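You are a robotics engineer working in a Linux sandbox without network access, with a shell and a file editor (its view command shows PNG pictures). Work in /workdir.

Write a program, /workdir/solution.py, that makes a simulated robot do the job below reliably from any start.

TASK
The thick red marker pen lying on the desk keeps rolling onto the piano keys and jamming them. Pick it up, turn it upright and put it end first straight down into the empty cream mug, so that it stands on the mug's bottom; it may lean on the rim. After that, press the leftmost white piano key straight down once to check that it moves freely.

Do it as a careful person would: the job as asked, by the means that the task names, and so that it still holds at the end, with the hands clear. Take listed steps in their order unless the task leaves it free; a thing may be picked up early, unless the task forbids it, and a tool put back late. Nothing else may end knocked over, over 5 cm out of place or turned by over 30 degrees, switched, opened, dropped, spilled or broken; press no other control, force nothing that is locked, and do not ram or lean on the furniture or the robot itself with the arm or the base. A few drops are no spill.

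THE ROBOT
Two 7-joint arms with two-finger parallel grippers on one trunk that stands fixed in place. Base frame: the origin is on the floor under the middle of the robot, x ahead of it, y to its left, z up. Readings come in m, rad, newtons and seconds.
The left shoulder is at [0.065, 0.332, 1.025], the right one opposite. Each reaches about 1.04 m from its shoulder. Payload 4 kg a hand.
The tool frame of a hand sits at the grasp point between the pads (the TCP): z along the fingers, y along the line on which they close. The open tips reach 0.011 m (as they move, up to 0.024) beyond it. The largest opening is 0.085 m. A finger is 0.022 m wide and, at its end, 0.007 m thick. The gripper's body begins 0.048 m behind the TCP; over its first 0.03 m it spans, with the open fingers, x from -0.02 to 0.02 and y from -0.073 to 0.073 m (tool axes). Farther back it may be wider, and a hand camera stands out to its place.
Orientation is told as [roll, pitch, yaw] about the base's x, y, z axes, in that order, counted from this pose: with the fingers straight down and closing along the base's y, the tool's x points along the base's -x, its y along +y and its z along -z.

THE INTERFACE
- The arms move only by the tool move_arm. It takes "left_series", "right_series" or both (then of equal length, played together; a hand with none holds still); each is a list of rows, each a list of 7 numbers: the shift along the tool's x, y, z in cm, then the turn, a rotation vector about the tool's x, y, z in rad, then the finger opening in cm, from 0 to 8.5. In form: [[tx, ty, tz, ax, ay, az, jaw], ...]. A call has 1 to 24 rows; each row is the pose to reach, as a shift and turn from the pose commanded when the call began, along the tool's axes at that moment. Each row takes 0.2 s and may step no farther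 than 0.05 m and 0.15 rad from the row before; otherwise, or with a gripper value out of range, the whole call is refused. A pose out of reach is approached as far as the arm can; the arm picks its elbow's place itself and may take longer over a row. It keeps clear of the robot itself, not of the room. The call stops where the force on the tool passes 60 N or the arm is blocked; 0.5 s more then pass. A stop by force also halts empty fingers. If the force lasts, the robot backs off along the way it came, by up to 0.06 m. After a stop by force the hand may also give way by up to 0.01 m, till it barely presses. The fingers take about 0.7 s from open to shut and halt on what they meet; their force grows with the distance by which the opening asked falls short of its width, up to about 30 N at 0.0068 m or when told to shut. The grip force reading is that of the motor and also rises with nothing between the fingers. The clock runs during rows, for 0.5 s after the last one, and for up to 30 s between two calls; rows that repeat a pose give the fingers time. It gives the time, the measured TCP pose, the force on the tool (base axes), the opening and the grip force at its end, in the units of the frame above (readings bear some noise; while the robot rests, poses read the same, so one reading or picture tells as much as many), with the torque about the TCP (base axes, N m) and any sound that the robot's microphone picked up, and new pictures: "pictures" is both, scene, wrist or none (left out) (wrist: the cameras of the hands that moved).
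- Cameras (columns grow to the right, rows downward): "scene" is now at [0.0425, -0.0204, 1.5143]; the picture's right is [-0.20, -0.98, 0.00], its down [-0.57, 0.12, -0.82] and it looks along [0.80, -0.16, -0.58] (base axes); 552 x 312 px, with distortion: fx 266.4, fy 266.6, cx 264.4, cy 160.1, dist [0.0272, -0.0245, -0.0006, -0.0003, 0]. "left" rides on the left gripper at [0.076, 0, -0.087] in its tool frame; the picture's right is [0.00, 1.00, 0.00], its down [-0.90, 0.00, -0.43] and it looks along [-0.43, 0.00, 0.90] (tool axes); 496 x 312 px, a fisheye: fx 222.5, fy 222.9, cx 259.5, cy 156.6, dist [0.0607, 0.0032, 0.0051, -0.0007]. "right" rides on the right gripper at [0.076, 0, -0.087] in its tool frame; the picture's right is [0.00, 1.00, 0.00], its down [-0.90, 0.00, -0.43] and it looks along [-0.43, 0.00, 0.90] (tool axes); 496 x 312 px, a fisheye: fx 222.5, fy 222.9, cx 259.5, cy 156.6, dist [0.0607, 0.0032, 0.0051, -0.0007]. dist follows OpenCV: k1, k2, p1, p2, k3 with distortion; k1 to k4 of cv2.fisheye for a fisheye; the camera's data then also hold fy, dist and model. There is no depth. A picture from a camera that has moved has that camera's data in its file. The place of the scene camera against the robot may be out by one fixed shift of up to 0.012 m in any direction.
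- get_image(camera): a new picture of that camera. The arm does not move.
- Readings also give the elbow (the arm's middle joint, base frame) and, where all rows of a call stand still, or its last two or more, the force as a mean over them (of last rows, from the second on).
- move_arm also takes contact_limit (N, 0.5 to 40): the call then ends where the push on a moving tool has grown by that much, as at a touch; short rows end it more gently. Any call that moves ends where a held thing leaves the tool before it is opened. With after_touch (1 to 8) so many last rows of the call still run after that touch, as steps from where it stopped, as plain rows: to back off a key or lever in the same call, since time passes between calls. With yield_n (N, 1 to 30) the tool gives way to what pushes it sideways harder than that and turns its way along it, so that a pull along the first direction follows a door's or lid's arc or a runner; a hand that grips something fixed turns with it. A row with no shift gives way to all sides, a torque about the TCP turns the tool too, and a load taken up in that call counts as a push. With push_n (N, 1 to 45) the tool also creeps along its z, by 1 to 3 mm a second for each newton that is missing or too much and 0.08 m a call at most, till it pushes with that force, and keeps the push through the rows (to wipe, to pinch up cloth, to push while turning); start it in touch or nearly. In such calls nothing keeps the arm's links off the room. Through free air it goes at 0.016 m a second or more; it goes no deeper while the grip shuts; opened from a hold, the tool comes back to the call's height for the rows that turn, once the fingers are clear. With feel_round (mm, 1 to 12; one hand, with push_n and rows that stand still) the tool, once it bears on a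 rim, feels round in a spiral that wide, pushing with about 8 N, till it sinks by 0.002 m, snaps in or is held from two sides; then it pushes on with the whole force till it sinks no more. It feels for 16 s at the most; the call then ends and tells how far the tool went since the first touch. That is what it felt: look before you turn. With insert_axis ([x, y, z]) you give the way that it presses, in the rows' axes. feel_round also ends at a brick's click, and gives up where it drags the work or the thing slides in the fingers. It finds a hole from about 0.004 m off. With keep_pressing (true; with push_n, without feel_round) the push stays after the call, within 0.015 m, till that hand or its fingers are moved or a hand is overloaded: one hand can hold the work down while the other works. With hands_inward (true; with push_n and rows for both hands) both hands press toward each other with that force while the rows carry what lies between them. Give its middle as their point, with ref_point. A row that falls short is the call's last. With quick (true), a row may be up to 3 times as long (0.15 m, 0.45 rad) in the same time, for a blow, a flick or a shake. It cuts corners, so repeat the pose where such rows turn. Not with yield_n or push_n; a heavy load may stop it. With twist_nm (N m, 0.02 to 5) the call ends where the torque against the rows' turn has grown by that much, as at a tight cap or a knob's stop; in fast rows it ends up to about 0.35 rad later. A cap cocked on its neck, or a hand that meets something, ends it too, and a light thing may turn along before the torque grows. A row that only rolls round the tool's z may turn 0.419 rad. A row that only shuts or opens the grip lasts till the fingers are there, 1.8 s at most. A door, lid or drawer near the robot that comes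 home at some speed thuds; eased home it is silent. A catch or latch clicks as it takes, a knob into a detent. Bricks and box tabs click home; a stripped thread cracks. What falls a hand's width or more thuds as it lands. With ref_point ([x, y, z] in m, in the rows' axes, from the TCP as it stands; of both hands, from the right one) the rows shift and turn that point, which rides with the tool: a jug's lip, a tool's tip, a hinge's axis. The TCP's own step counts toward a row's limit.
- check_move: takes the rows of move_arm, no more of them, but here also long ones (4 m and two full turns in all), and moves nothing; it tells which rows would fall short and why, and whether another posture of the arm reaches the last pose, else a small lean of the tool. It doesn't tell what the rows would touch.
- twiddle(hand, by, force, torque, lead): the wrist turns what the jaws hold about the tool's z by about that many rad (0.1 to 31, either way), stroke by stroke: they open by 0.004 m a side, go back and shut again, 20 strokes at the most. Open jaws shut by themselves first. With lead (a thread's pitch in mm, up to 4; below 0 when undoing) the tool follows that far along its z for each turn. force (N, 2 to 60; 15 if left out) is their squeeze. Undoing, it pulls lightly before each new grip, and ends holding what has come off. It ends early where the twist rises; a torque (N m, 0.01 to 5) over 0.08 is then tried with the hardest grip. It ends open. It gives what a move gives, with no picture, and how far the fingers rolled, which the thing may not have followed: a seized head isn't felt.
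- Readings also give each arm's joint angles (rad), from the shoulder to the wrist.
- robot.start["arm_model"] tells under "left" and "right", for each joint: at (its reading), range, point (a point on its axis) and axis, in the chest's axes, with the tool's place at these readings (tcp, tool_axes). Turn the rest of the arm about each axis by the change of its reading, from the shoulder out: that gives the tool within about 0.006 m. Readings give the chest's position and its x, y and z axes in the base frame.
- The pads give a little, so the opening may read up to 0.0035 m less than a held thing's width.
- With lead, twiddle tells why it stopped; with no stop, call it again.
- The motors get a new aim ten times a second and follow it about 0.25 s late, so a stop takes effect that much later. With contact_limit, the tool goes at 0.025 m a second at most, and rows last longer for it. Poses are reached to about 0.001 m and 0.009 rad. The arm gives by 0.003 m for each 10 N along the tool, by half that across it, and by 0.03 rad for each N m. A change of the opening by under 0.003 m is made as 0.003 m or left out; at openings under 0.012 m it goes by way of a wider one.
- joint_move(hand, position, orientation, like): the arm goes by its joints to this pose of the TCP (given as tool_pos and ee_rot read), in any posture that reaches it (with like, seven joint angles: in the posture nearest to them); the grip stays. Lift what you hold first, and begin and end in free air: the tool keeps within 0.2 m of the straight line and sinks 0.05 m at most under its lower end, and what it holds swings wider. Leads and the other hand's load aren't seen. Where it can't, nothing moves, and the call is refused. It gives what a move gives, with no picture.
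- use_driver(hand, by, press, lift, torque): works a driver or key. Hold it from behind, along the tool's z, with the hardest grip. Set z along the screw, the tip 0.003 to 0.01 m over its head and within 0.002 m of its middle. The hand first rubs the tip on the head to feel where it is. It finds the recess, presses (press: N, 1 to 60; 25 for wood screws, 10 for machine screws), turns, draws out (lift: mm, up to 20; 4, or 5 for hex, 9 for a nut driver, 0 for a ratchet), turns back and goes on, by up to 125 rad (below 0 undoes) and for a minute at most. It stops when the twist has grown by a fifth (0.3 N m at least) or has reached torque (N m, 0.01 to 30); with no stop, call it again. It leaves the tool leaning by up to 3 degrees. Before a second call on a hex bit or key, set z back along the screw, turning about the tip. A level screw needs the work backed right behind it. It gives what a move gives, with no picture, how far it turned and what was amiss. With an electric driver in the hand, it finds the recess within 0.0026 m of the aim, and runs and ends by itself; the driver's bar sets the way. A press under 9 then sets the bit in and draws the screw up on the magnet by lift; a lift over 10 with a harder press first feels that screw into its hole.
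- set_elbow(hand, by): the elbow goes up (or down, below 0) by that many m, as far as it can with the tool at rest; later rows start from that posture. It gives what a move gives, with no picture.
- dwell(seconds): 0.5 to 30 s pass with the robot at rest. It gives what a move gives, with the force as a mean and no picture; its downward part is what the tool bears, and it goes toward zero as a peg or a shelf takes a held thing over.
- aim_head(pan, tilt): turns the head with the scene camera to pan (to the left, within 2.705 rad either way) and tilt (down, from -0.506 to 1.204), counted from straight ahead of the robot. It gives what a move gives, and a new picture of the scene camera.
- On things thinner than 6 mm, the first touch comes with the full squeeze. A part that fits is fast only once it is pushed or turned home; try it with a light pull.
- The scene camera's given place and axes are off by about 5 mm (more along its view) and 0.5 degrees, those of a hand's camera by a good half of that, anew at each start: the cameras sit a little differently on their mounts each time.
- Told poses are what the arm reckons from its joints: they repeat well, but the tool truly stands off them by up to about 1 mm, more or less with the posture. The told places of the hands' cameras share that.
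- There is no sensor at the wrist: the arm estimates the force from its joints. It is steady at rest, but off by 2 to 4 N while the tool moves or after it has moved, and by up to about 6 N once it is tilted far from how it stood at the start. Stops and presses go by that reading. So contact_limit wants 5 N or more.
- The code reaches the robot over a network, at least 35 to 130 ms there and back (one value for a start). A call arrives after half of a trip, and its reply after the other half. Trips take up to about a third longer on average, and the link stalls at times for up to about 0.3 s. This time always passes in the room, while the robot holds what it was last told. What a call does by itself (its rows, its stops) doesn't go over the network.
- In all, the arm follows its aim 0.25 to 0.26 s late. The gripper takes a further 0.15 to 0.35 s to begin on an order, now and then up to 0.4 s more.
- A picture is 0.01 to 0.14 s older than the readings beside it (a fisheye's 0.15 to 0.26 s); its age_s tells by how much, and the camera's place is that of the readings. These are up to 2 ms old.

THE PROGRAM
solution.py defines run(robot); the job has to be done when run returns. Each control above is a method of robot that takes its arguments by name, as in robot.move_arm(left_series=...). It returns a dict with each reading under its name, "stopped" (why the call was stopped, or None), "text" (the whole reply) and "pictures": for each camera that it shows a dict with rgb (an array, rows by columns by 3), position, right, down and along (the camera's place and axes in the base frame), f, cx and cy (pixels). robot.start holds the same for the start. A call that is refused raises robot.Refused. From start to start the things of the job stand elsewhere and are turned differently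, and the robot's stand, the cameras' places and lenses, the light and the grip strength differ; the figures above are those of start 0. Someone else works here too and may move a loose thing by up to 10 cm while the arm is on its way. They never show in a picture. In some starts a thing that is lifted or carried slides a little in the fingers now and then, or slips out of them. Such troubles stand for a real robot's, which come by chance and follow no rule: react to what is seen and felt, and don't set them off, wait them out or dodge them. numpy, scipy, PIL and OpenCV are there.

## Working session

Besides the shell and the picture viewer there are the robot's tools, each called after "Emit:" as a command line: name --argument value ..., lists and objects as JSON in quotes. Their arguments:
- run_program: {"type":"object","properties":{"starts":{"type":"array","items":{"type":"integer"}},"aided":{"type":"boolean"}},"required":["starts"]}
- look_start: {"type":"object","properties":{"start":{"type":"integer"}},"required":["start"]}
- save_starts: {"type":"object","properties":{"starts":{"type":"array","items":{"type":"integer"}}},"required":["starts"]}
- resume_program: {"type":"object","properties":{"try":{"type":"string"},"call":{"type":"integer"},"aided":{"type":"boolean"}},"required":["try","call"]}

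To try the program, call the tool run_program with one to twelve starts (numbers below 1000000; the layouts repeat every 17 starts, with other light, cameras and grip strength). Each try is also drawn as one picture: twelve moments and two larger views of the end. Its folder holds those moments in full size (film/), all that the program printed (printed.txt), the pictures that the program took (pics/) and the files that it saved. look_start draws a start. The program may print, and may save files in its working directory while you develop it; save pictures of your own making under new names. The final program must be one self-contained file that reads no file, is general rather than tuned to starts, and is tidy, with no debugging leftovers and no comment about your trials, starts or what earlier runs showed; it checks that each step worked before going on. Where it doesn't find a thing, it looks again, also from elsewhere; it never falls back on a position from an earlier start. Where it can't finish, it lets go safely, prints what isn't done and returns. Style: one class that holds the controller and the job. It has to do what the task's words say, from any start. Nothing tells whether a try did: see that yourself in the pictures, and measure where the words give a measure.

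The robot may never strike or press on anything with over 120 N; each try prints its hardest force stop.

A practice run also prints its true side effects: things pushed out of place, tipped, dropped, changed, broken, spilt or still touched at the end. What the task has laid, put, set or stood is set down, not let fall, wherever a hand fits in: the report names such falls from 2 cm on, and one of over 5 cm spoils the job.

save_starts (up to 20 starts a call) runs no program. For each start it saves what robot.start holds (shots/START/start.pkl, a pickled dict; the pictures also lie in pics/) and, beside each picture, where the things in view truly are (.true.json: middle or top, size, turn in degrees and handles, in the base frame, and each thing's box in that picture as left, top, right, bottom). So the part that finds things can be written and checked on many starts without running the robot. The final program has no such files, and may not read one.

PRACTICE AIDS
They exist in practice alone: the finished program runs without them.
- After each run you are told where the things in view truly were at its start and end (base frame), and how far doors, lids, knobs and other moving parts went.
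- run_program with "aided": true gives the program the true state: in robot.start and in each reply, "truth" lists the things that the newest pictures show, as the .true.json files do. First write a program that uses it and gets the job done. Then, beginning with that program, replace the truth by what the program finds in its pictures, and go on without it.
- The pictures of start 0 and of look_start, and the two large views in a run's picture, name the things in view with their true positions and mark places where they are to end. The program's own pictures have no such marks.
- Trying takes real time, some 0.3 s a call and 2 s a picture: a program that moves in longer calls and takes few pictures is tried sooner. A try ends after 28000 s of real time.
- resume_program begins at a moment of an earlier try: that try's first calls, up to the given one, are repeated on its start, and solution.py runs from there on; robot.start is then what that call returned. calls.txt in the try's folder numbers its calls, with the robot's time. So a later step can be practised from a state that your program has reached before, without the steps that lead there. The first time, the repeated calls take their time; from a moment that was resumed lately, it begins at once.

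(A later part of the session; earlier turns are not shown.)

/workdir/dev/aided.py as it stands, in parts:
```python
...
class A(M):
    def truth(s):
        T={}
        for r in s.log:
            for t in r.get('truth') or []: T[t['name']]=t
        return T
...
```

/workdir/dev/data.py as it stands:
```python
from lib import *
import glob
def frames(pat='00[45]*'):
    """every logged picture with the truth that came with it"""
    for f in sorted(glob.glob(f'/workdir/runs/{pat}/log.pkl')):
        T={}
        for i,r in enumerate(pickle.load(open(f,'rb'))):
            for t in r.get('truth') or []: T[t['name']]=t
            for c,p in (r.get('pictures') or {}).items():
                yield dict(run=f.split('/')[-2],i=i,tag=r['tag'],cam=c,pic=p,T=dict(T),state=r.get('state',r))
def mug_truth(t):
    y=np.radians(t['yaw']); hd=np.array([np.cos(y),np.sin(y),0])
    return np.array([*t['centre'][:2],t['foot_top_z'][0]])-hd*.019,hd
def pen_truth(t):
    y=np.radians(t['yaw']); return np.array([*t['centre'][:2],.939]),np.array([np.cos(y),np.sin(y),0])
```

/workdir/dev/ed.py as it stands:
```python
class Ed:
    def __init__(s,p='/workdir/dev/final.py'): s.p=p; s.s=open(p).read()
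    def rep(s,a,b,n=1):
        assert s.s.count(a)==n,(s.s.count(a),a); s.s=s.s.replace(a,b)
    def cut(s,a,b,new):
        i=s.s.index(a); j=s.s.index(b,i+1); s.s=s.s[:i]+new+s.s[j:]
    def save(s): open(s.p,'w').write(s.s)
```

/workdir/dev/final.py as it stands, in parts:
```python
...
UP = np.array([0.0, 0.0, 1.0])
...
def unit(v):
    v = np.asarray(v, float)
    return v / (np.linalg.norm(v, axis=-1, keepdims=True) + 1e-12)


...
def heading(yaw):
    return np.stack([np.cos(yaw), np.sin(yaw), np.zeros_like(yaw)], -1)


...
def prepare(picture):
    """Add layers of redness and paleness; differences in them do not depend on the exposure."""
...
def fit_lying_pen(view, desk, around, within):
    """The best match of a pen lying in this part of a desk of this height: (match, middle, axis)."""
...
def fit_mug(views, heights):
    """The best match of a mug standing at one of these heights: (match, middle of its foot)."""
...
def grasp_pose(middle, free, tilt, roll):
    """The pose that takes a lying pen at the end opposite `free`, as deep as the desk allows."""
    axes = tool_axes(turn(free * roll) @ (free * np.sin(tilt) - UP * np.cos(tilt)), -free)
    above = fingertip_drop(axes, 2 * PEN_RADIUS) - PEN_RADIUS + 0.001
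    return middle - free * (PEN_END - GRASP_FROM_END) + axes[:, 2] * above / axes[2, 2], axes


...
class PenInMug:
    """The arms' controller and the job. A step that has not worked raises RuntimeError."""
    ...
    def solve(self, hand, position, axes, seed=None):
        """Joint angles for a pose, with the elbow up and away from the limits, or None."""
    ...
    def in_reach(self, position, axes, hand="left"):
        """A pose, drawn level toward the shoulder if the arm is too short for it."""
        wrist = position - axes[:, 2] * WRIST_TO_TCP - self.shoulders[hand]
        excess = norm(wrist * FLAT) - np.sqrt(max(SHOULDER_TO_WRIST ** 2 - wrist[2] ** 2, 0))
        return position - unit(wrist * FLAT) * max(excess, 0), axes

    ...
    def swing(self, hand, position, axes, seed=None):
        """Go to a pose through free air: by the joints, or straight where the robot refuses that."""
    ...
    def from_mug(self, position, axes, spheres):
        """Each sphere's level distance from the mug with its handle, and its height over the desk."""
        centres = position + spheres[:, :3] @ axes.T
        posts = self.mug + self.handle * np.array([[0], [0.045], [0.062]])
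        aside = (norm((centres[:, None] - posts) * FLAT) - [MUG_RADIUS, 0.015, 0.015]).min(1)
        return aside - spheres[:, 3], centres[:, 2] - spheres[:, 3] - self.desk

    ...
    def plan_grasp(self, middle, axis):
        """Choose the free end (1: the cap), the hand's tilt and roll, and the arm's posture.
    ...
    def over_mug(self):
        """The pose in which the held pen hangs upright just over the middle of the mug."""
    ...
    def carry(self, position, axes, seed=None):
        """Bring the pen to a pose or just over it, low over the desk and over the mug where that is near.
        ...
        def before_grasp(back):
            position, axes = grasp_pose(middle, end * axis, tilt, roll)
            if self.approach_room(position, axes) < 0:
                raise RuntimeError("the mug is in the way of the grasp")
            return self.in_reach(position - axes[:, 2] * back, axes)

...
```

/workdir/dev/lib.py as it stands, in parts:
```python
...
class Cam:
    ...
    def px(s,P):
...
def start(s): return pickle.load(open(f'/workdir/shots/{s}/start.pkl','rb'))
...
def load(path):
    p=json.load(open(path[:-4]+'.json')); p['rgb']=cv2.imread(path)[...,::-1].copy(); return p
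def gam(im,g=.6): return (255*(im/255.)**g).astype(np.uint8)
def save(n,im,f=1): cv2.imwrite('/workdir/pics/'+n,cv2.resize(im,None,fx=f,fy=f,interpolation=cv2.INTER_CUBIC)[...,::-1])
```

Emit:
run_program --starts '[1026,1019]' --aided true

```text
start 1026: the program ran to its end; ended at 94 s after 68 calls; force stops 0; side effects: marker is still touched; picture: runs/019_start1026/film.png
truly, at the start (base frame, m): marker pen middle [0.603, 0.102, 0.939], turned 62.0 degrees; mug middle [0.838, 0.101, 0.977], turned 25.0 degrees; bottom c piano key middle [0.524, -0.132, 0.869], turned to -0.0 degrees (shut 0.0, open 4.0); bottom d piano key middle [0.524, -0.157, 0.869], turned to -0.0 degrees (shut 0.0, open 4.0); bottom e piano key middle [0.524, -0.183, 0.869], turned to -0.0 degrees (shut 0.0, open 4.0); bottom f piano key middle [0.523, -0.202, 0.869], turned to -0.0 degrees (shut 0.0, open 4.0); modulation wheel middle [0.548, -0.089, 0.874], turned to 0.0 degrees (shut 0.0, open 40.0); bottom c sharp piano key middle [0.56, -0.143, 0.878], turned to -0.0 degrees (shut 0.0, open 4.0); bottom d sharp piano key middle [0.56, -0.171, 0.878], turned to -0.0 degrees (shut 0.0, open 4.0); bottom g piano key middle [0.522, -0.227, 0.869], turned to -0.0 degrees (shut 0.0, open 4.0); pitch wheel middle [0.548, -0.054, 0.874], turned to 0.0 degrees (shut 0.0, open 40.0); bottom f sharp piano key middle [0.56, -0.213, 0.878], turned to -0.0 degrees (shut 0.0, open 4.0); bottom a piano key middle [0.522, -0.252, 0.869], turned to -0.0 degrees (shut 0.0, open 4.0); bottom g sharp piano key middle [0.56, -0.239, 0.878], turned to -0.0 degrees (shut 0.0, open 4.0); bottom b piano key middle [0.523, -0.277, 0.869], turned to -0.0 degrees (shut 0.0,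 open 4.0); bottom a sharp piano key middle [0.56, -0.266, 0.878], turned to -0.0 degrees (shut 0.0, open 4.0)
truly, at the end (base frame, m): marker pen middle [0.822, 0.102, 1.123], turned 92.0 degrees; mug middle [0.838, 0.101, 0.977], turned 25.0 degrees; bottom c piano key middle [0.524, -0.132, 0.869], turned to -0.0 degrees (shut 0.0, open 4.0); jack adapter middle [0.893, -0.065, 0.939], turned -42.0 degrees; red mains switch middle [0.981, -0.071, 0.997], turned to 12.0 degrees (shut -12.0, open 12.0); speaker pad middle [1.091, 0.292, 1.088], turned -79.0 degrees; lamp side speaker middle [1.105, 0.294, 1.233], turned -79.0 degrees; bottom a sharp piano key middle [0.56, -0.266, 0.878], turned to -0.0 degrees (shut 0.0, open 4.0); bottom b piano key middle [0.523, -0.277, 0.869], turned to -0.0 degrees (shut 0.0, open 4.0); bottom g sharp piano key middle [0.56, -0.239, 0.878], turned to -0.0 degrees (shut 0.0, open 4.0); bottom a piano key middle [0.522, -0.252, 0.869], turned to -0.0 degrees (shut 0.0, open 4.0); low c sharp piano key middle [0.56, -0.308, 0.878], turned to -0.0 degrees (shut 0.0, open 4.0); low c piano key middle [0.524, -0.296, 0.869], turned to -0.0 degrees (shut 0.0, open 4.0); bottom g piano key middle [0.522, -0.227, 0.869], turned to -0.0 degrees (shut 0.0, open 4.0); bottom f sharp piano key middle [0.56, -0.213, 0.878], turned to -0.0 degrees (shut 0.0, open 4.0); low d piano key middle [0.524, -0.321, 0.869], turned to -0.0 degrees (shut 0.0, open 4.0)
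truly, parts that move: bottom c piano key turns from 0 (shut) to 4 (open) degrees: -0 at the start, -0 to -0 on the way, -0 at the end; bottom d piano key turns from 0 (shut) to 4 (open) degrees: -0 at the start, -0 to -0 on the way, -0 at the end; bottom e piano key turns from 0 (shut) to 4 (open) degrees: -0 at the start, -0 to -0 on the way, -0 at the end; bottom f piano key turns from 0 (shut) to 4 (open) degrees: -0 at the start, -0 to -0 on the way, -0 at the end; modulation wheel turns from 0 (shut) to 40 (open) degrees: 0 at the start, 0 to 0 on the way, 0 at the end; bottom c sharp piano key turns from 0 (shut) to 4 (open) degrees: -0 at the start, -0 to -0 on the way, -0 at the end; bottom d sharp piano key turns from 0 (shut) to 4 (open) degrees: -0 at the start, -0 to -0 on the way, -0 at the end; bottom g piano key turns from 0 (shut) to 4 (open) degrees: -0 at the start, -0 to -0 on the way, -0 at the end
-0.94] 0.0168 35.7 [0.0, -1.0, 0.2] in tool [-0.0327 -0.0017  0.0325] ([0.622, 0.058, 0.939], 1)
0 74.4 [0.6104 0.0255 0.9864] [ 0.18  0.26 -0.95] 0.0168 36.0 [0.4, -1.6, 1.1] in tool [-0.0327 -0.0017  0.0326] ([0.63, 0.062, 0.966], 5)
3 75.6 [0.6216 0.0299 0.9913] [ 0.23  0.2  -0.95] 0.0168 36.3 [-0.6, -0.4, -1.9] in tool [-0.0323 -0.001   0.0325] ([0.639, 0.066, 0.969], 11)
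6 76.9 [0.6351 0.0356 0.9972] [ 0.27  0.14 -0.95] 0.0168 36.1 [-1.4, -1.5, 0.9] in tool [-0.0326 -0.002   0.0326] ([0.652, 0.071, 0.973], 17)
9 78.1 [0.6482 0.0402 1.0042] [ 0.33  0.08 -0.94] 0.0168 36.2 [0.1, -1.0, 1.0] in tool [-0.0328 -0.0017  0.0327] ([0.664, 0.075, 0.978], 23)
12 79.3 [0.6599 0.0459 1.0113] [ 0.37  0.02 -0.93] 0.0168 36.0 [0.2, -0.4, 0.5] in tool [-0.0324 -0.0011  0.0319] ([0.673, 0.079, 0.983], 29)
15 80.5 [0.6728 0.0513 1.0319] [ 0.42 -0.03 -0.91] 0.0168 36.2 [-0.5, -2.6, 2.1] in tool [-0.0327 -0.001   0.0322] ([0.685, 0.083, 1.001], 35)
18 81.8 [0.6843 0.0569 1.079 ] [ 0.48 -0.08 -0.88] 0.0168 36.0 [-0.2, -0.9, 0.4] in tool [-0.0323 -0.0014  0.0321] ([0.696, 0.086, 1.046], 41)
21 83.2 [0.6984 0.0609 1.1236] [ 0.52 -0.13 -0.84] 0.0168 35.6 [0.6, -0.6, 1.8] in tool [-0.0327 -0.0019  0.0326] ([0.71, 0.088, 1.088], 46)
24 84.5 [0.7093 0.0665 1.1533] [ 0.58 -0.16 -0.8 ] 0.0168 36.0 [0.6, 0.4, 0.1] in tool [-0.0328 -0.0018  0.032 ] ([0.72, 0.091, 1.116], 52)
27 85.8 [0.7235 0.0719 1.1539] [ 0.62 -0.2  -0.76] 0.0168 36.0 [-0.1, 0.0, 3.0] in tool [-0.0326 -0.0018  0.0317] ([0.734, 0.093, 1.115], 58)
30 87.0 [0.7347 0.0767 1.1577] [ 0.68 -0.23 -0.7 ] 0.0168 35.7 [0.6, -0.3, 2.1] in tool [-0.0325 -0.0018  0.032 ] ([0.746, 0.094, 1.117], 63)
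33 88.2 [0.7484 0.0829 1.1577] [ 0.72 -0.26 -0.64] 0.0168 36.5 [1.6, -0.4, 1.7] in tool [-0.0327 -0.0024  0.0316] ([0.76, 0.097, 1.116], 68)
36 89.4 [0.7603 0.0866 1.161 ] [ 0.77 -0.27 -0.58] 0.0168 35.8 [1.9, 0.0, 3.7] in tool [-0.0331 -0.0022  0.0319] ([0.773, 0.097, 1.118], 74)
39 90.6 [0.772  0.0935 1.1632] [ 0.81 -0.28 -0.51] 0.0168 35.8 [1.0, 0.0, 0.7] in tool [-0.0331 -0.0025  0.0317] ([0.786, 0.1, 1.12], 79)
42 91.8 [0.7861 0.0977 1.1647] [ 0.85 -0.29 -0.44] 0.0168 36.2 [1.6, 0.4, 2.2] in tool [-0.0323 -0.0019  0.0321] ([0.802, 0.099, 1.122], 84)
45 93.1 [0.7973 0.1029 1.1642] [ 0.89 -0.28 -0.36] 0.0168 36.0 [1.9, -1.3, 3.8] in tool [-0.0318 -0.0025  0.0322] ([0.816, 0.101, 1.123], 89)
48 93.9 [0.8026 0.1041 1.1649] [ 0.9  -0.28 -0.34] 0.0168 35.8 [0.1, -0.4, 4.1] in tool [-0.0327 -0.0028  0.0327] ([0.822, 0.101, 1.123], 90)

start 1019: the program ran to its end; ended at 71 s after 52 calls; force stops 0; side effects: marker is still touched; picture: runs/019_start1019/film.png
truly, at the start (base frame, m): marker pen middle [0.645, 0.162, 0.939], turned 172.0 degrees; mug middle [0.863, 0.182, 0.977], turned 71.0 degrees; bottom c piano key middle [0.524, -0.032, 0.869], turned to -0.0 degrees (shut 0.0, open 4.0); bottom d piano key middle [0.524, -0.057, 0.869], turned to -0.0 degrees (shut 0.0, open 4.0); bottom e piano key middle [0.524, -0.083, 0.869], turned to -0.0 degrees (shut 0.0, open 4.0); bottom f piano key middle [0.523, -0.102, 0.869], turned to -0.0 degrees (shut 0.0, open 4.0); bottom g piano key middle [0.522, -0.127, 0.869], turned to -0.0 degrees (shut 0.0, open 4.0); bottom d sharp piano key middle [0.56, -0.071, 0.878], turned to -0.0 degrees (shut 0.0, open 4.0); bottom c sharp piano key middle [0.56, -0.043, 0.878], turned to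 -0.0 degrees (shut 0.0, open 4.0); bottom a piano key middle [0.522, -0.152, 0.869], turned to -0.0 degrees (shut 0.0, open 4.0); bottom f sharp piano key middle [0.56, -0.113, 0.878], turned to -0.0 degrees (shut 0.0, open 4.0); modulation wheel middle [0.548, 0.011, 0.874], turned to 0.0 degrees (shut 0.0, open 40.0); bottom g sharp piano key middle [0.56, -0.139, 0.878], turned to -0.0 degrees (shut 0.0, open 4.0); bottom b piano key middle [0.523, -0.177, 0.869], turned to -0.0 degrees (shut 0.0, open 4.0); pitch wheel middle [0.548, 0.046, 0.874], turned to 0.0 degrees (shut 0.0, open 40.0); bottom a sharp piano key middle [0.56, -0.166, 0.878], turned to -0.0 degrees (shut 0.0, open 4.0)
truly, at the end (base frame, m): marker pen middle [0.854, 0.159, 1.119], turned -59.0 degrees; mug middle [0.863, 0.182, 0.977], turned 71.0 degrees; bottom c piano key middle [0.524, -0.032, 0.869], turned to -0.0 degrees (shut 0.0, open 4.0); jack adapter middle [0.893, 0.035, 0.939], turned -42.0 degrees; speaker pad middle [1.091, 0.392, 1.088], turned -79.0 degrees; lamp side speaker middle [1.105, 0.394, 1.233], turned -79.0 degrees; low f sharp piano key middle [0.56, -0.277, 0.878], turned to -0.0 degrees (shut 0.0, open 4.0); low f piano key middle [0.523, -0.266, 0.869], turned to -0.0 degrees (shut 0.0, open 4.0); low g sharp piano key middle [0.56, -0.303, 0.878], turned to -0.0 degrees (shut 0.0, open 4.0); low d sharp piano key middle [0.56, -0.235, 0.878], turned to -0.0 degrees (shut 0.0, open 4.0); low g piano key middle [0.522, -0.291, 0.869], turned to -0.0 degrees (shut 0.0, open 4.0); low e piano key middle [0.524, -0.247, 0.869], turned to -0.0 degrees (shut 0.0, open 4.0); clip-on tuner middle [1.105, 0.342, 1.39], turned -42.0 degrees; low a piano key middle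 [0.522, -0.316, 0.869], turned to -0.0 degrees (shut 0.0, open 4.0); low d piano key middle [0.524, -0.221, 0.869], turned to -0.0 degrees (shut 0.0, open 4.0); low a sharp piano key middle [0.56, -0.33, 0.878], turned to -0.0 degrees (shut 0.0, open 4.0)
truly, parts that move: bottom c piano key turns from 0 (shut) to 4 (open) degrees: -0 at the start, -0 to -0 on the way, -0 at the end; bottom d piano key turns from 0 (shut) to 4 (open) degrees: -0 at the start, -0 to -0 on the way, -0 at the end; bottom e piano key turns from 0 (shut) to 4 (open) degrees: -0 at the start, -0 to -0 on the way, -0 at the end; bottom f piano key turns from 0 (shut) to 4 (open) degrees: -0 at the start, -0 to -0 on the way, -0 at the end; bottom g piano key turns from 0 (shut) to 4 (open) degrees: -0 at the start, -0 to -0 on the way, -0 at the end; bottom d sharp piano key turns from 0 (shut) to 4 (open) degrees: -0 at the start, -0 to -0 on the way, -0 at the end; bottom c sharp piano key turns from 0 (shut) to 4 (open) degrees: -0 at the start, -0 to -0 on the way, -0 at the end; bottom a piano key turns from 0 (shut) to 4 (open) degrees: -0 at the start, -0 to -0 on the way, -0 at the end
start 49.8 [0.6016 0.1691 0.9581] [ 0.34 -0.05 -0.94] 0.0204 31.3 [1.5, -0.9, 0.9] in tool [-0.0348 -0.0011  0.033 ] ([0.645, 0.162, 0.939], 1)
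0 52.1 [0.6131 0.1688 0.9833] [ 0.37 -0.06 -0.93] 0.0204 31.9 [1.1, 0.8, 0.7] in tool [-0.0352 -0.0005  0.0329] ([0.658, 0.167, 0.966], 4)
3 53.4 [0.6297 0.1683 0.9839] [ 0.42 -0.09 -0.9 ] 0.0204 32.4 [1.7, 1.5, 0.6] in tool [-0.0352 -0.0009  0.0329] ([0.675, 0.173, 0.968], 11)
6 54.7 [0.6461 0.168  0.9838] [ 0.48 -0.12 -0.87] 0.0204 31.7 [2.0, 1.7, -0.8] in tool [-0.0348 -0.0001  0.0333] ([0.69, 0.18, 0.968], 18)
9 56.1 [0.6625 0.1684 0.9984] [ 0.53 -0.13 -0.84] 0.0204 31.8 [1.2, 1.6, -0.4] in tool [-0.0345 -0.0004  0.0333] ([0.704, 0.186, 0.982], 25)
12 57.4 [0.6801 0.1673 1.0441] [ 0.57 -0.16 -0.81] 0.0204 31.6 [1.8, 1.8, 0.2] in tool [-0.0347 -0.0008  0.0333] ([0.719, 0.189, 1.026], 32)
15 58.8 [0.6961 0.167  1.0876] [ 0.62 -0.16 -0.77] 0.0204 31.8 [3.4, 0.0, -1.6] in tool [-0.0346 -0.0003  0.0318] ([0.73, 0.193, 1.068], 39)
18 60.1 [0.7134 0.1674 1.1345] [ 0.66 -0.18 -0.73] 0.0204 32.1 [2.8, 0.7, -0.9] in tool [-0.0348  0.0001  0.033 ] ([0.744, 0.195, 1.11], 46)
21 61.5 [0.7304 0.1665 1.1343] [ 0.7  -0.19 -0.68] 0.0204 32.4 [1.7, 0.6, -0.9] in tool [-0.0346  0.      0.0327] ([0.757, 0.194, 1.106], 54)
24 62.9 [0.7465 0.1657 1.1354] [ 0.75 -0.19 -0.63] 0.0204 32.0 [2.6, 0.3, -0.6] in tool [-0.0346  0.      0.0331] ([0.77, 0.192, 1.103], 60)
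27 64.2 [0.764  0.166  1.1395] [ 0.79 -0.21 -0.58] 0.0204 31.7 [3.2, 1.7, 0.1] in tool [-0.035  -0.0001  0.0328] ([0.785, 0.189, 1.103], 68)
30 65.5 [0.7801 0.1664 1.148 ] [ 0.82 -0.21 -0.54] 0.0204 31.4 [3.3, 1.0, -0.4] in tool [-0.0356  0.0007  0.0328] ([0.798, 0.185, 1.107], 73)
33 66.9 [0.7966 0.1651 1.1563] [ 0.85 -0.2  -0.48] 0.02 31.9 [2.1, 0.8, -0.4] in tool [-0.0354  0.0002  0.033 ] ([0.814, 0.178, 1.113], 79)
36 68.2 [0.8141 0.165  1.1618] [ 0.88 -0.21 -0.42] 0.02 31.7 [3.6, 1.1, -2.0] in tool [-0.0354  0.0008  0.0326] ([0.831, 0.17, 1.117], 84)
39 69.7 [0.8309 0.165  1.1642] [ 0.91 -0.19 -0.36] 0.02 32.0 [4.2, 0.9, -0.9] in tool [-0.0356  0.0008  0.0333] ([0.849, 0.163, 1.119], 88)
42 70.6 [0.8361 0.1641 1.1636] [ 0.92 -0.21 -0.34] 0.02 31.1 [4.1, 0.4, -0.7] in tool [-0.0356  0.      0.0325] ([0.854, 0.16, 1.119], 90)
```

```bash
cd /workdir; cat > solution.py <<'E'
def run(robot):
    print(robot.start["text"][:1500])
    r=robot.get_image(camera="right")
    print([ (t["centre"],t.get("yaw"),t.get("tilt")) for t in r["truth"] if "pen" in t["name"]])
E
```

```text
(no output)
```

Emit:
resume_program --try "016_start1026" --call 22 --aided true

```text
start 1026: the program ran to its end; ended at 54 s after 1 calls; force stops 0; side effects: marker is still touched; picture: runs/020_start1026/film.png
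truly, at the start (base frame, m): marker pen middle [0.603, 0.102, 0.939], turned 62.0 degrees; mug middle [0.838, 0.101, 0.977], turned 25.0 degrees; bottom c piano key middle [0.524, -0.132, 0.869], turned to -0.0 degrees (shut 0.0, open 4.0); bottom d piano key middle [0.524, -0.157, 0.869], turned to -0.0 degrees (shut 0.0, open 4.0); bottom e piano key middle [0.524, -0.183, 0.869], turned to -0.0 degrees (shut 0.0, open 4.0); bottom f piano key middle [0.523, -0.202, 0.869], turned to -0.0 degrees (shut 0.0, open 4.0); modulation wheel middle [0.548, -0.089, 0.874], turned to 0.0 degrees (shut 0.0, open 40.0); bottom c sharp piano key middle [0.56, -0.143, 0.878], turned to -0.0 degrees (shut 0.0, open 4.0); bottom d sharp piano key middle [0.56, -0.171, 0.878], turned to -0.0 degrees (shut 0.0, open 4.0); bottom g piano key middle [0.522, -0.227, 0.869], turned to -0.0 degrees (shut 0.0, open 4.0); pitch wheel middle [0.548, -0.054, 0.874], turned to 0.0 degrees (shut 0.0, open 40.0); bottom f sharp piano key middle [0.56, -0.213, 0.878], turned to -0.0 degrees (shut 0.0, open 4.0); bottom a piano key middle [0.522, -0.252, 0.869], turned to -0.0 degrees (shut 0.0, open 4.0); bottom g sharp piano key middle [0.56, -0.239, 0.878], turned to -0.0 degrees (shut 0.0, open 4.0); bottom b piano key middle [0.523, -0.277, 0.869], turned to -0.0 degrees (shut 0.0, open 4.0); bottom a sharp piano key middle [0.56, -0.266, 0.878], turned to -0.0 degrees (shut 0.0, open 4.0)
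truly, at the end (base frame, m): marker pen middle [0.71, 0.111, 1.114], turned 91.0 degrees; mug middle [0.838, 0.101, 0.977], turned 25.0 degrees; bottom c piano key middle [0.524, -0.132, 0.869], turned to -0.0 degrees (shut 0.0, open 4.0); jack adapter middle [0.893, -0.065, 0.939], turned -42.0 degrees; pitch wheel middle [0.548, -0.054, 0.874], turned to 0.0 degrees (shut 0.0, open 40.0); modulation wheel middle [0.548, -0.089, 0.874], turned to 0.0 degrees (shut 0.0, open 40.0); bottom c sharp piano key middle [0.56, -0.143, 0.878], turned to -0.0 degrees (shut 0.0, open 4.0); bottom a sharp piano key middle [0.56, -0.266, 0.878], turned to -0.0 degrees (shut 0.0, open 4.0); bottom b piano key middle [0.523, -0.277, 0.869], turned to -0.0 degrees (shut 0.0, open 4.0); bottom g sharp piano key middle [0.56, -0.239, 0.878], turned to -0.0 degrees (shut 0.0, open 4.0); bottom a piano key middle [0.522, -0.252, 0.869], turned to -0.0 degrees (shut 0.0, open 4.0); low c sharp piano key middle [0.56, -0.308, 0.878], turned to -0.0 degrees (shut 0.0, open 4.0); low c piano key middle [0.524, -0.296, 0.869], turned to -0.0 degrees (shut 0.0, open 4.0); bottom g piano key middle [0.522, -0.227, 0.869], turned to -0.0 degrees (shut 0.0, open 4.0); bottom f sharp piano key middle [0.56, -0.213, 0.878], turned to -0.0 degrees (shut 0.0, open 4.0); low d piano key middle [0.524, -0.321, 0.869], turned to -0.0 degrees (shut 0.0, open 4.0)
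truly, parts that move: bottom c piano key turns from 0 (shut) to 4 (open) degrees: -0 at the start, -0 to -0 on the way, -0 at the end; bottom d piano key turns from 0 (shut) to 4 (open) degrees: -0 at the start, -0 to -0 on the way, -0 at the end; bottom e piano key turns from 0 (shut) to 4 (open) degrees: -0 at the start, -0 to -0 on the way, -0 at the end; bottom f piano key turns from 0 (shut) to 4 (open) degrees: -0 at the start, -0 to -0 on the way, -0 at the end; modulation wheel turns from 0 (shut) to 40 (open) degrees: 0 at the start, 0 to 0 on the way, 0 at the end; bottom c sharp piano key turns from 0 (shut) to 4 (open) degrees: -0 at the start, -0 to -0 on the way, -0 at the end; bottom d sharp piano key turns from 0 (shut) to 4 (open) degrees: -0 at the start, -0 to -0 on the way, -0 at the end; bottom g piano key turns from 0 (shut) to 4 (open) degrees: -0 at the start, -0 to -0 on the way, -0 at the end
time: 54.4
left_tool_pos: [0.6977, 0.0865, 1.1512]
left_ee_rot: [-0.524, 0.36, 1.834]
left_wrist_force: [0.6, -0.6, 1.4]
left_moment: [0.23, 0.03, 0.2]
left_grip_width: 0.0168
left_grasp_force: 35.4
left_joint angles: [0.4, 0.463, 0.014, 1.105, 0.066, 0.953, 0.799]
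left_elbow: [0.2351, 0.2619, 1.4011]
right_tool_pos: [0.4602, -0.2703, 1.2598]
right_ee_rot: [0.004, 1.421, -2.139]
right_wrist_force: [-3.2, 0.0, -1.4]
right_moment: [0.2, 0.06, -0.75]
right_grip_width: 0.0852
right_grasp_force: 0.0
right_joint angles: [-0.595, 0.056, 0.113, 1.974, -1.381, 1.628, 2.047]
right_elbow: [0.0771, -0.348, 1.4452]
left joints allow a turn about the tool's z of: [2.618, -4.363]
chest position: [0.0001, 0.0, 1.0248]
chest axes: [[1.0, 0.0, -0.0001], [0.0, 1.0, 0.0], [0.0001, 0.0, 1.0]]
head pan, tilt: [0.101, 0.7]
[([0.709, 0.111, 1.114], 91.0, 53)]
```

```bash
cd /workdir; cp dev/final.py solution.py; cd dev; python -c "
from lib import *
import final as F
np.set_printoptions(precision=4,suppress=True)
r='/workdir/runs/016_start1026/pics/'
def crop(n,P,w=70,h=50):
    p=load(r+n+'.png'); u,v=Cam(p).px(P); 
    im=cv2.getRectSubPix(p['rgb'],(2*w,2*h),(float(u),float(v))); im=cv2.resize(gam(im),(420,300),interpolation=cv2.INTER_CUBIC); cv2.putText(im,n,(5,15),0,.5,(0,255,0)); return im
P=[0.73,0.09,0.95]
names=['019_left','025_right','040_right','052_left','058_right','074_right','086_left','092_right','108_right','120_left','125_right','131_right']
ims=[crop(n,[0.62,0.1,0.95] if n<'030' else P,*((140,100) if 'left' in n else (56,40))) for n in names]
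save('z.png',np.vstack([np.hstack(ims[i:i+3]) for i in range(0,12,3)]))
for n in ['019_left','040_right','052_left','074_right','086_left','108_right','120_left']:
    v=F.prepare(load(r+n+'.png')); print(n,F.fit_lying_pen(v,0.93,np.array(P),0.3),v['eye'],v['axes'][2])
"
```

```text
019_left (0.5701252222061157, array([0.6036, 0.105 , 0.9387]), array([0.4871, 0.8733, 0.    ])) [ 0.5321 -0.0344  1.0427] [ 0.3212  0.6378 -0.7   ]
040_right (0.5526374578475952, array([0.6893, 0.109 , 0.9387]), array([-0.0399,  0.9992,  0.    ])) [ 0.4196 -0.333   1.3492] [ 0.4478  0.6967 -0.5604]
052_left (0.6333152055740356, array([0.6922, 0.1   , 0.9387]), array([0.0026, 1.    , 0.    ])) [0.6934 0.2457 1.0516] [ 0.0073 -0.65   -0.7599]
074_right (0.6407812237739563, array([0.7414, 0.1055, 0.9387]), array([0.1833, 0.9831, 0.    ])) [ 0.4733 -0.2378  1.3697] [ 0.5143  0.6468 -0.5631]
086_left (0.6049950122833252, array([0.7418, 0.1048, 0.9387]), array([0.2078, 0.9782, 0.    ])) [ 0.6657 -0.0329  1.0526] [ 0.4072  0.5746 -0.7099]
108_right (0.6462982892990112, array([0.7396, 0.1055, 0.9387]), array([0.2029, 0.9792, 0.    ])) [ 0.4744 -0.2386  1.3699] [ 0.5097  0.6506 -0.5629]
120_left (0.6390420198440552, array([0.7389, 0.1033, 0.9387]), array([0.2103, 0.9776, 0.    ])) [ 0.6671 -0.0275  1.052 ] [ 0.4074  0.5724 -0.7115]
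```

View /workdir/pics/z.png

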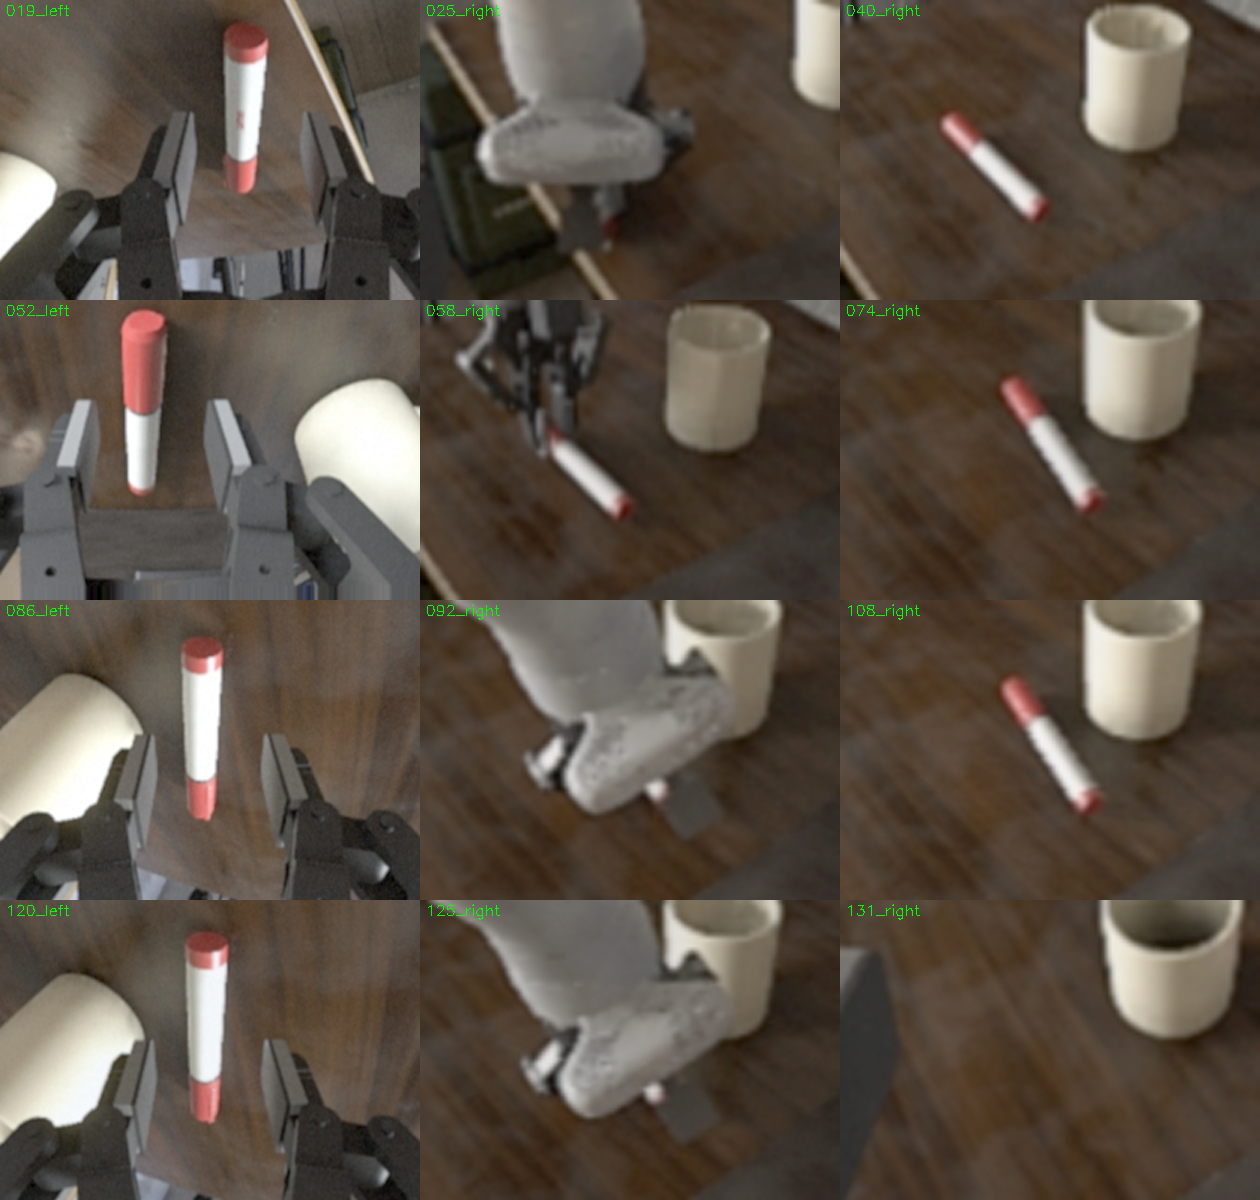

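```bash
cd /workdir/dev; ls -t | head -30; grep -l plan_grasp *.py; for f in $(grep -l plan_grasp *.py | grep -v -e final -e wrap | head -3); do echo "## $f"; wc -l $f; done; nproc
```

```text
__pycache__
final.py
k12.py
k11.py
k10.py
t_poses.py
e1.py
t_fp.py
t_mc2.py
margins.py
t_mc.py
v.py
t_reach.py
t_desk.py
t_stand.py
brief.sh
wrap.py
t_held.py
ed.py
t_ik.py
t_misc.py
t_ov.py
t_key.py
t_vis.py
data.py
mont.py
motion.py
aided.py
t_plan.py
ctl.py
final.py
margins.py
t_mc.py
wrap.py
## margins.py
9 margins.py
## t_mc.py
21 t_mc.py
2
```

```bash
cd /workdir/dev; python -c "
from lib import *
import final as F
np.set_printoptions(precision=3,suppress=True)
for s,names in ((1019,['007_right','040_right','075_right']),(1027,['007_right','040_right'])):
    r=f'/workdir/runs/016_start{s}/pics/'
    for n in names:
        v=F.prepare(load(r+n+'.png')); print(s,n,F.fit_lying_pen(v,0.93,np.array([.7,.15,.93]),0.4),F.fit_mug([v],[0.93])[1])
r='/workdir/runs/016_start1016/pics/'
vs=[F.prepare(load(r+n+'.png')) for n in ['005_left','006_scene','007_right']]
h=F.fit_mug(vs,F.DESK_HEIGHTS); print(h)
for v in vs: print(F.fit_mug([v],[h[1][2]]),F.fit_lying_pen(v,0.93,np.array([.065,.332,1.0]),1.0))
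vs=[F.prepare(load(r+n+'.png')) for n in ['011_left','012_scene','013_right']]
h=F.fit_mug(vs,F.DESK_HEIGHTS); print(h)
for v in vs: print(F.fit_mug([v],[h[1][2]]),F.fit_lying_pen(v,0.93,np.array([.065,.332,1.0]),1.0))
"
```

```text
1019 007_right (0.5999401211738586, array([0.64 , 0.164, 0.939]), array([-0.989,  0.147,  0.   ])) [0.851 0.166 0.93 ]
1019 040_right (0.5636240243911743, array([0.669, 0.173, 0.939]), array([-0.979, -0.205,  0.   ])) [0.85  0.166 0.93 ]
1019 075_right (0.5906828045845032, array([0.71 , 0.162, 0.939]), array([-0.731, -0.682,  0.   ])) [0.853 0.168 0.93 ]
1027 007_right (0.6144352555274963, array([0.577, 0.244, 0.939]), array([0.979, 0.203, 0.   ])) [0.845 0.199 0.93 ]
1027 040_right (0.6108990907669067, array([0.62 , 0.243, 0.939]), array([0.81 , 0.586, 0.   ])) [0.844 0.198 0.93 ]
(0.7007063031196594, array([0.869, 0.107, 0.932]))
(0.8133811950683594, array([0.872, 0.108, 0.932])) (0.4743683934211731, array([0.577, 0.092, 0.939]), array([-0.144, -0.99 ,  0.   ]))
(0.7106565237045288, array([0.867, 0.102, 0.932])) (0.6232861280441284, array([0.576, 0.089, 0.939]), array([-0.142, -0.99 ,  0.   ]))
(0.7655016779899597, array([0.863, 0.104, 0.932])) (0.5301699042320251, array([0.569, 0.091, 0.939]), array([-0.122, -0.993,  0.   ]))
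(0.6981983780860901, array([0.869, 0.107, 0.932]))
(0.808921217918396, array([0.872, 0.108, 0.932])) (0.48158371448516846, array([0.579, 0.092, 0.939]), array([-0.179, -0.984,  0.   ]))
(0.7106117010116577, array([0.867, 0.102, 0.932])) (0.6209784746170044, array([0.576, 0.089, 0.939]), array([-0.142, -0.99 ,  0.   ]))
(0.7600572109222412, array([0.863, 0.104, 0.932])) (0.5157294273376465, array([0.569, 0.091, 0.939]), array([-0.164, -0.986,  0.   ]))
```

```bash
cd /workdir/dev; cat t_mc.py; echo ------; cat t_mc2.py; echo -----; cat t_poses.py
```

```text
from data import *
import final as F,sys,time
from multiprocessing import Pool
def one(k):
    rng=np.random.default_rng(k); s=k%17
    class R: start=start(s); Refused=ValueError
    T=truth(s); j=F.PenInMug(R); j.desk=.93; j.mug,j.handle=mug_truth(T['mug']); m,a=pen_truth(T['marker pen'])
    front=[t for n,t in T.items() if 'key' in n or 'piano' in n]
    for _ in range(100):
        if sys.argv[1]=='moved': m2=m+F.heading(rng.uniform(0,6.3))*rng.uniform(.05,.1); yaw=np.arctan2(a[1],a[0])+rng.uniform(-.5,.5)
        else: m2=m+(j.mug-m)*F.FLAT*rng.uniform(0,1.2)+rng.normal(0,.04,3)*F.FLAT; yaw=rng.uniform(0,6.3)
        pts=m2+F.heading(yaw)*np.linspace(-.06,.06,9)[:,None]
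        if j.from_mug(0,np.eye(3),np.c_[pts,np.full(9,.0087)])[0].min()>0: break
    gap=j.from_mug(0,np.eye(3),np.c_[pts,np.full(9,.0087)])[0].min()
    try: r=j.plan_grasp(m2,F.heading(yaw))[:3]
    except RuntimeError: r=None
    return s,m2,yaw,gap,r,j.mug
if __name__=='__main__':
    with Pool() as p: R=p.map(one,range(int(sys.argv[2])))
    bad=[r for r in R if r[4] is None]; print(len(bad),'of',len(R))
    for s,m,y,g,r,mug in bad[:25]: print(s,m[:2].round(3),round(np.degrees(y)%180),'gap %.3f'%g,mug[:2].round(3))
------
from data import *
import final as F,sys,time,itertools
from multiprocessing import Pool
RR=[0,-8,8,-16,16]; R2=RR+[-21,21]
SETS={'26':([5,10,15,20,25,30,38],RR+[26,-26]),'16':([5,10,15,20,25,30,38],RR),'21':([5,10,15,20,25,30,38],R2),
 '21,+62':([5,10,15,20,25,30,38,46,54,62],R2),'21,wide':([-30,-20,-10,0,5,10,15,20,25,30,38,46,54,62],R2)}
def one(k):
    rng=np.random.default_rng(k); s=k%17
    class R: start=start(s); Refused=ValueError
    T=truth(s); j=F.PenInMug(R); j.desk=.93; j.mug,j.handle=mug_truth(T['mug']); m,a=pen_truth(T['marker pen'])
    for _ in range(100):
        if sys.argv[1]=='moved': m2=m+F.heading(rng.uniform(0,6.3))*rng.uniform(.05,.1); yaw=np.arctan2(a[1],a[0])+rng.uniform(-.5,.5)
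        else: m2=m+(j.mug-m)*F.FLAT*rng.uniform(0,.4)+rng.normal(0,.05,3)*F.FLAT; yaw=np.arctan2(a[1],a[0])+rng.normal(0,.5)
        pts=m2+F.heading(yaw)*np.linspace(-.06,.06,9)[:,None]
        if j.from_mug(0,np.eye(3),np.c_[pts,np.full(9,.0087)])[0].min()>0: break
    out=[]
    for T_,R_ in SETS.values():
        ok=False
        for t,r,e in itertools.product(np.radians(T_),np.radians(R_),(1,-1)):
            p,ax=F.grasp_pose(m2,e*F.heading(yaw),t,r)
            if F.norm(p+F.UP*.025-ax[:,2]*.31-j.shoulders['left'])<.712 and j.approach_room(p,ax)>.003: ok=True; break
        out.append(ok)
    return out+[s]
if __name__=='__main__':
    with Pool() as p: R=np.array(p.map(one,range(int(sys.argv[2]))))
    print(dict(zip(SETS,(R[:,:-1]==0).sum(0).tolist())),'of',len(R),np.bincount(R[R[:,2]==0,-1],minlength=17),np.bincount(R[R[:,4]==0,-1],minlength=17))
-----
from lib import *
import final as F
from final import *
class R: start=start(3); Refused=ValueError
j=F.PenInMug(R); bad=[]
for x in np.arange(.68,1.09,.05):
  for y in np.arange(-.06,.31,.06):
    j.mug=np.array([x,y,.93]); f=[]
    for b in(1.0,.75,1.25):
        lv=heading(b); 
        if j.solve('right',*j.in_reach(j.mug+UP*.37-lv*.24,pitched_axes(lv,.4),'right')) is None: f.append(b)
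    o=j.outward(j.mug)
    for a in(-.045,.045):
        pl=j.mug+UP*.23-o*.045+np.cross(UP,o)*a
        if j.solve('left',*j.in_reach(pl,pitched_axes(j.outward(pl),.55))) is None: f.append(a)
    t=[d for d in(5,10,15,20,25,30,38) if j.solve('left',j.mug+UP*.24,pitched_axes(o,np.radians(d))) is not None]
    if f or len(t)<3: print(round(x,2),round(y,2),f,t)
```

```bash
cd /workdir/dev; cat > t_mc3.py <<'E'
from data import *
import final as F,sys,time
from multiprocessing import Pool
class J(F.PenInMug):
    def pose(s,h): return s.P
    def joints(s,h): return s.Q if hasattr(s,'Q') else super().joints(h)
    def move(s,h,*poses,**k): s.path=poses
def gap(j,m,a):
    pts=m+a*np.linspace(-.06,.06,9)[:,None]
    return j.from_mug(0,np.eye(3),np.c_[pts,np.full(9,.0087)])[0].min()
def one(k):
    rng=np.random.default_rng(k); s=k%17
    class R: start=start(s); Refused=ValueError
    T=truth(s); j=J(R); j.desk=.93; j.mug,j.handle=mug_truth(T['mug']); m,a=pen_truth(T['marker pen'])
    if rng.random()<.4:
        for _ in range(100):
            m2=m+F.heading(rng.uniform(0,6.3))*rng.uniform(.03,.1)
            if gap(j,m2,a)>0.01: break
        m=m2
    hov=0
    for n in range(4):
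        try: end,tilt,roll,q=j.plan_grasp(m,a)
        except RuntimeError: return s,n,m,a,gap(j,m,a),j.mug,hov
        p,ax=F.grasp_pose(m,end*a,tilt,roll)
        h=j.in_reach(j.in_reach(p-ax[:,2]*.08,ax)[0]+F.UP*.08,ax)
        if j.solve('left',*h,q) is None: hov+=1
        if n==3: break
        j.P=p,ax; j.Q=q; j.pen_way=np.array([-np.cos(tilt),0,np.sin(tilt)]); j.pen_tip=(m+end*a*F.PEN_END-p)@ax*[1,0,1]
        try: j.carry(*j.over_mug())
        except RuntimeError as e: return s,n+10,m,a,gap(j,m,a),j.mug,hov
        pp,aa=j.path[min(rng.integers(0,14),len(j.path)-1)]
        way=aa@j.pen_way; mid=pp+aa@j.pen_tip-way*F.PEN_END
        for _ in range(100):
            m=mid*F.FLAT+F.UP*.9387+rng.normal(0,.012,3)*F.FLAT; a=F.heading(np.arctan2(end*way[1],end*way[0])+rng.normal(0,.15))
            if gap(j,m,a)>0: break
    return s,-1,m,a,gap(j,m,a),j.mug,hov
if __name__=='__main__':
    with Pool() as p: R=p.map(one,range(int(sys.argv[1])))
    from collections import Counter
    print(Counter(r[1] for r in R),'hover fails',sum(r[6] for r in R))
    for s,n,m,a,g,mug,h in [r for r in R if r[1]>=0][:30]: print(s,n,m[:2].round(3),round(np.degrees(np.arctan2(a[1],a[0]))%180),'gap %.3f'%g,mug[:2].round(3))
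E
time OMP_NUM_THREADS=1 python t_mc3.py 204
```

```text
Counter({-1: 200, 3: 3, 2: 1}) hover fails 25
15 3 [0.884 0.14 ] 118 gap 0.019 [0.815 0.128]
15 3 [0.823 0.128] 110 gap -0.040 [0.815 0.128]
15 2 [0.857 0.155] 128 gap 0.002 [0.815 0.128]
4 3 [0.773 0.072] 88 gap 0.001 [0.822 0.145]
real	6m11.178s
user	11m26.253s
sys	0m0.477s
```

```bash
cd /workdir/dev; cat > k13.py <<'E'
from data import *
import final as F
np.set_printoptions(precision=3,suppress=True)
class R: start=start(1016%17); Refused=ValueError
T=truth(1016%17); j=F.PenInMug(R); j.desk=.93; j.mug,j.handle=mug_truth(T['mug'])
m,a=np.array([0.576,0.089,0.9387]),F.unit([-0.142,-0.99,0])
end,tilt,roll,q=j.plan_grasp(m,a); print(end,tilt,roll,q); print(np.array(R.start['arm_model']['left']['range']).T)
p,ax=F.grasp_pose(m,end*a,tilt,roll)
for back,up in ((0.04,0),(0.08,0),(0.08,0.04),(0.08,0.08)):
    h=j.in_reach(j.in_reach(p-ax[:,2]*back,ax)[0]+F.UP*up,ax); print(back,up,j.solve('left',*h,q),j.solve('left',*h))
E
python k13.py
```

```text
-1 0.2617993877991494 0.0 [0.627 0.818 0.002 0.933 0.23  1.516 1.06 ]
[[-3.054 -2.199 -3.054  0.035 -3.054 -2.042 -3.054]
 [ 3.054  2.199  3.054  2.531  3.054  2.042  3.054]]
0.04 0 [0.642 0.819 0.003 0.807 0.228 1.641 1.075] [0.642 0.819 0.003 0.807 0.228 1.641 1.075]
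0.08 0 [0.657 0.839 0.003 0.643 0.23  1.784 1.094] [0.657 0.839 0.003 0.643 0.23  1.784 1.094]
0.08 0.04 [0.657 0.837 0.004 0.519 0.238 1.907 1.125] [0.657 0.837 0.004 0.519 0.238 1.907 1.125]
0.08 0.08 None None
```

```bash
cd /workdir/dev; OMP_NUM_THREADS=1 python t_mc.py moved 340 > /tmp/before.txt; python - <<'E'
from ed import Ed
e=Ed()
e.rep('''    def plan_grasp(self, middle, axis):
''','''    def hover(self, position, axes):
        """The pose in free air from which the hand closes in on a grasp."""
        return self.in_reach(position + (UP - axes[:, 2]) * 0.08, axes)

    def plan_grasp(self, middle, axis):
''')
e.rep('''            joints = self.solve("left", *grasp_pose(middle, end * axis, tilt, roll))
            if joints is not None:
''','''            pose = grasp_pose(middle, end * axis, tilt, roll)
            joints = self.solve("left", *pose)
            if joints is not None and self.solve("left", *self.hover(*pose), joints) is not None:
''')
e.rep('''        self.tried.append(before_grasp(0)[0])
        position, axes = before_grasp(0.08)
        self.swing("left", *self.in_reach(position + UP * 0.08, axes), joints)
''','''        position, axes = before_grasp(0)
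        self.tried.append(position)
        self.swing("left", *self.hover(position, axes), joints)
''')
e.save()
E
OMP_NUM_THREADS=1 python t_mc.py moved 340 > /tmp/after.txt; cat /tmp/before.txt /tmp/after.txt; python k13.py
```

```text
4 of 340
15 [0.893 0.153] 154 gap 0.008 [0.815 0.128]
15 [0.893 0.181] 172 gap 0.015 [0.815 0.128]
15 [0.903 0.153] 138 gap 0.029 [0.815 0.128]
15 [0.886 0.181] 177 gap 0.009 [0.815 0.128]
4 of 340
15 [0.893 0.153] 154 gap 0.008 [0.815 0.128]
15 [0.893 0.181] 172 gap 0.015 [0.815 0.128]
15 [0.903 0.153] 138 gap 0.029 [0.815 0.128]
15 [0.886 0.181] 177 gap 0.009 [0.815 0.128]
-1 0.17453292519943295 0.0 [ 0.585  0.779 -0.     0.992  0.159  1.447  1.102]
[[-3.054 -2.199 -3.054  0.035 -3.054 -2.042 -3.054]
 [ 3.054  2.199  3.054  2.531  3.054  2.042  3.054]]
0.04 0 [0.596 0.771 0.    0.88  0.157 1.567 1.111] [0.596 0.771 0.    0.88  0.157 1.567 1.111]
0.08 0 [0.606 0.78  0.001 0.739 0.157 1.7   1.122] [0.606 0.78  0.001 0.739 0.157 1.7   1.122]
0.08 0.04 [0.606 0.799 0.001 0.572 0.161 1.846 1.146] [0.606 0.799 0.001 0.572 0.161 1.846 1.146]
0.08 0.08 [0.606 0.761 0.002 0.517 0.166 1.938 1.163] [0.606 0.761 0.002 0.517 0.166 1.938 1.163]
```

```bash
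cd /workdir; cp dev/final.py solution.py; diff runs/016_start1012/solution.py solution.py; awk 'length>120' solution.py | wc -l; grep -n -E "open\(|import|truth|pickle|sys\." solution.py
```

```text
631a632,635
>     def hover(self, position, axes):
>         """The pose in free air from which the hand closes in on a grasp."""
>         return self.in_reach(position + (UP - axes[:, 2]) * 0.08, axes)
> 
653,654c657,659
<             joints = self.solve("left", *grasp_pose(middle, end * axis, tilt, roll))
<             if joints is not None:
---
>             pose = grasp_pose(middle, end * axis, tilt, roll)
>             joints = self.solve("left", *pose)
>             if joints is not None and self.solve("left", *self.hover(*pose), joints) is not None:
701,703c706,708
<         self.tried.append(before_grasp(0)[0])
<         position, axes = before_grasp(0.08)
<         self.swing("left", *self.in_reach(position + UP * 0.08, axes), joints)
---
>         position, axes = before_grasp(0)
>         self.tried.append(position)
>         self.swing("left", *self.hover(position, axes), joints)
0
7:import itertools
9:import cv2
10:import numpy as np
11:from scipy.ndimage import map_coordinates
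12:from scipy.optimize import least_squares
13:from scipy.spatial.transform import Rotation
```

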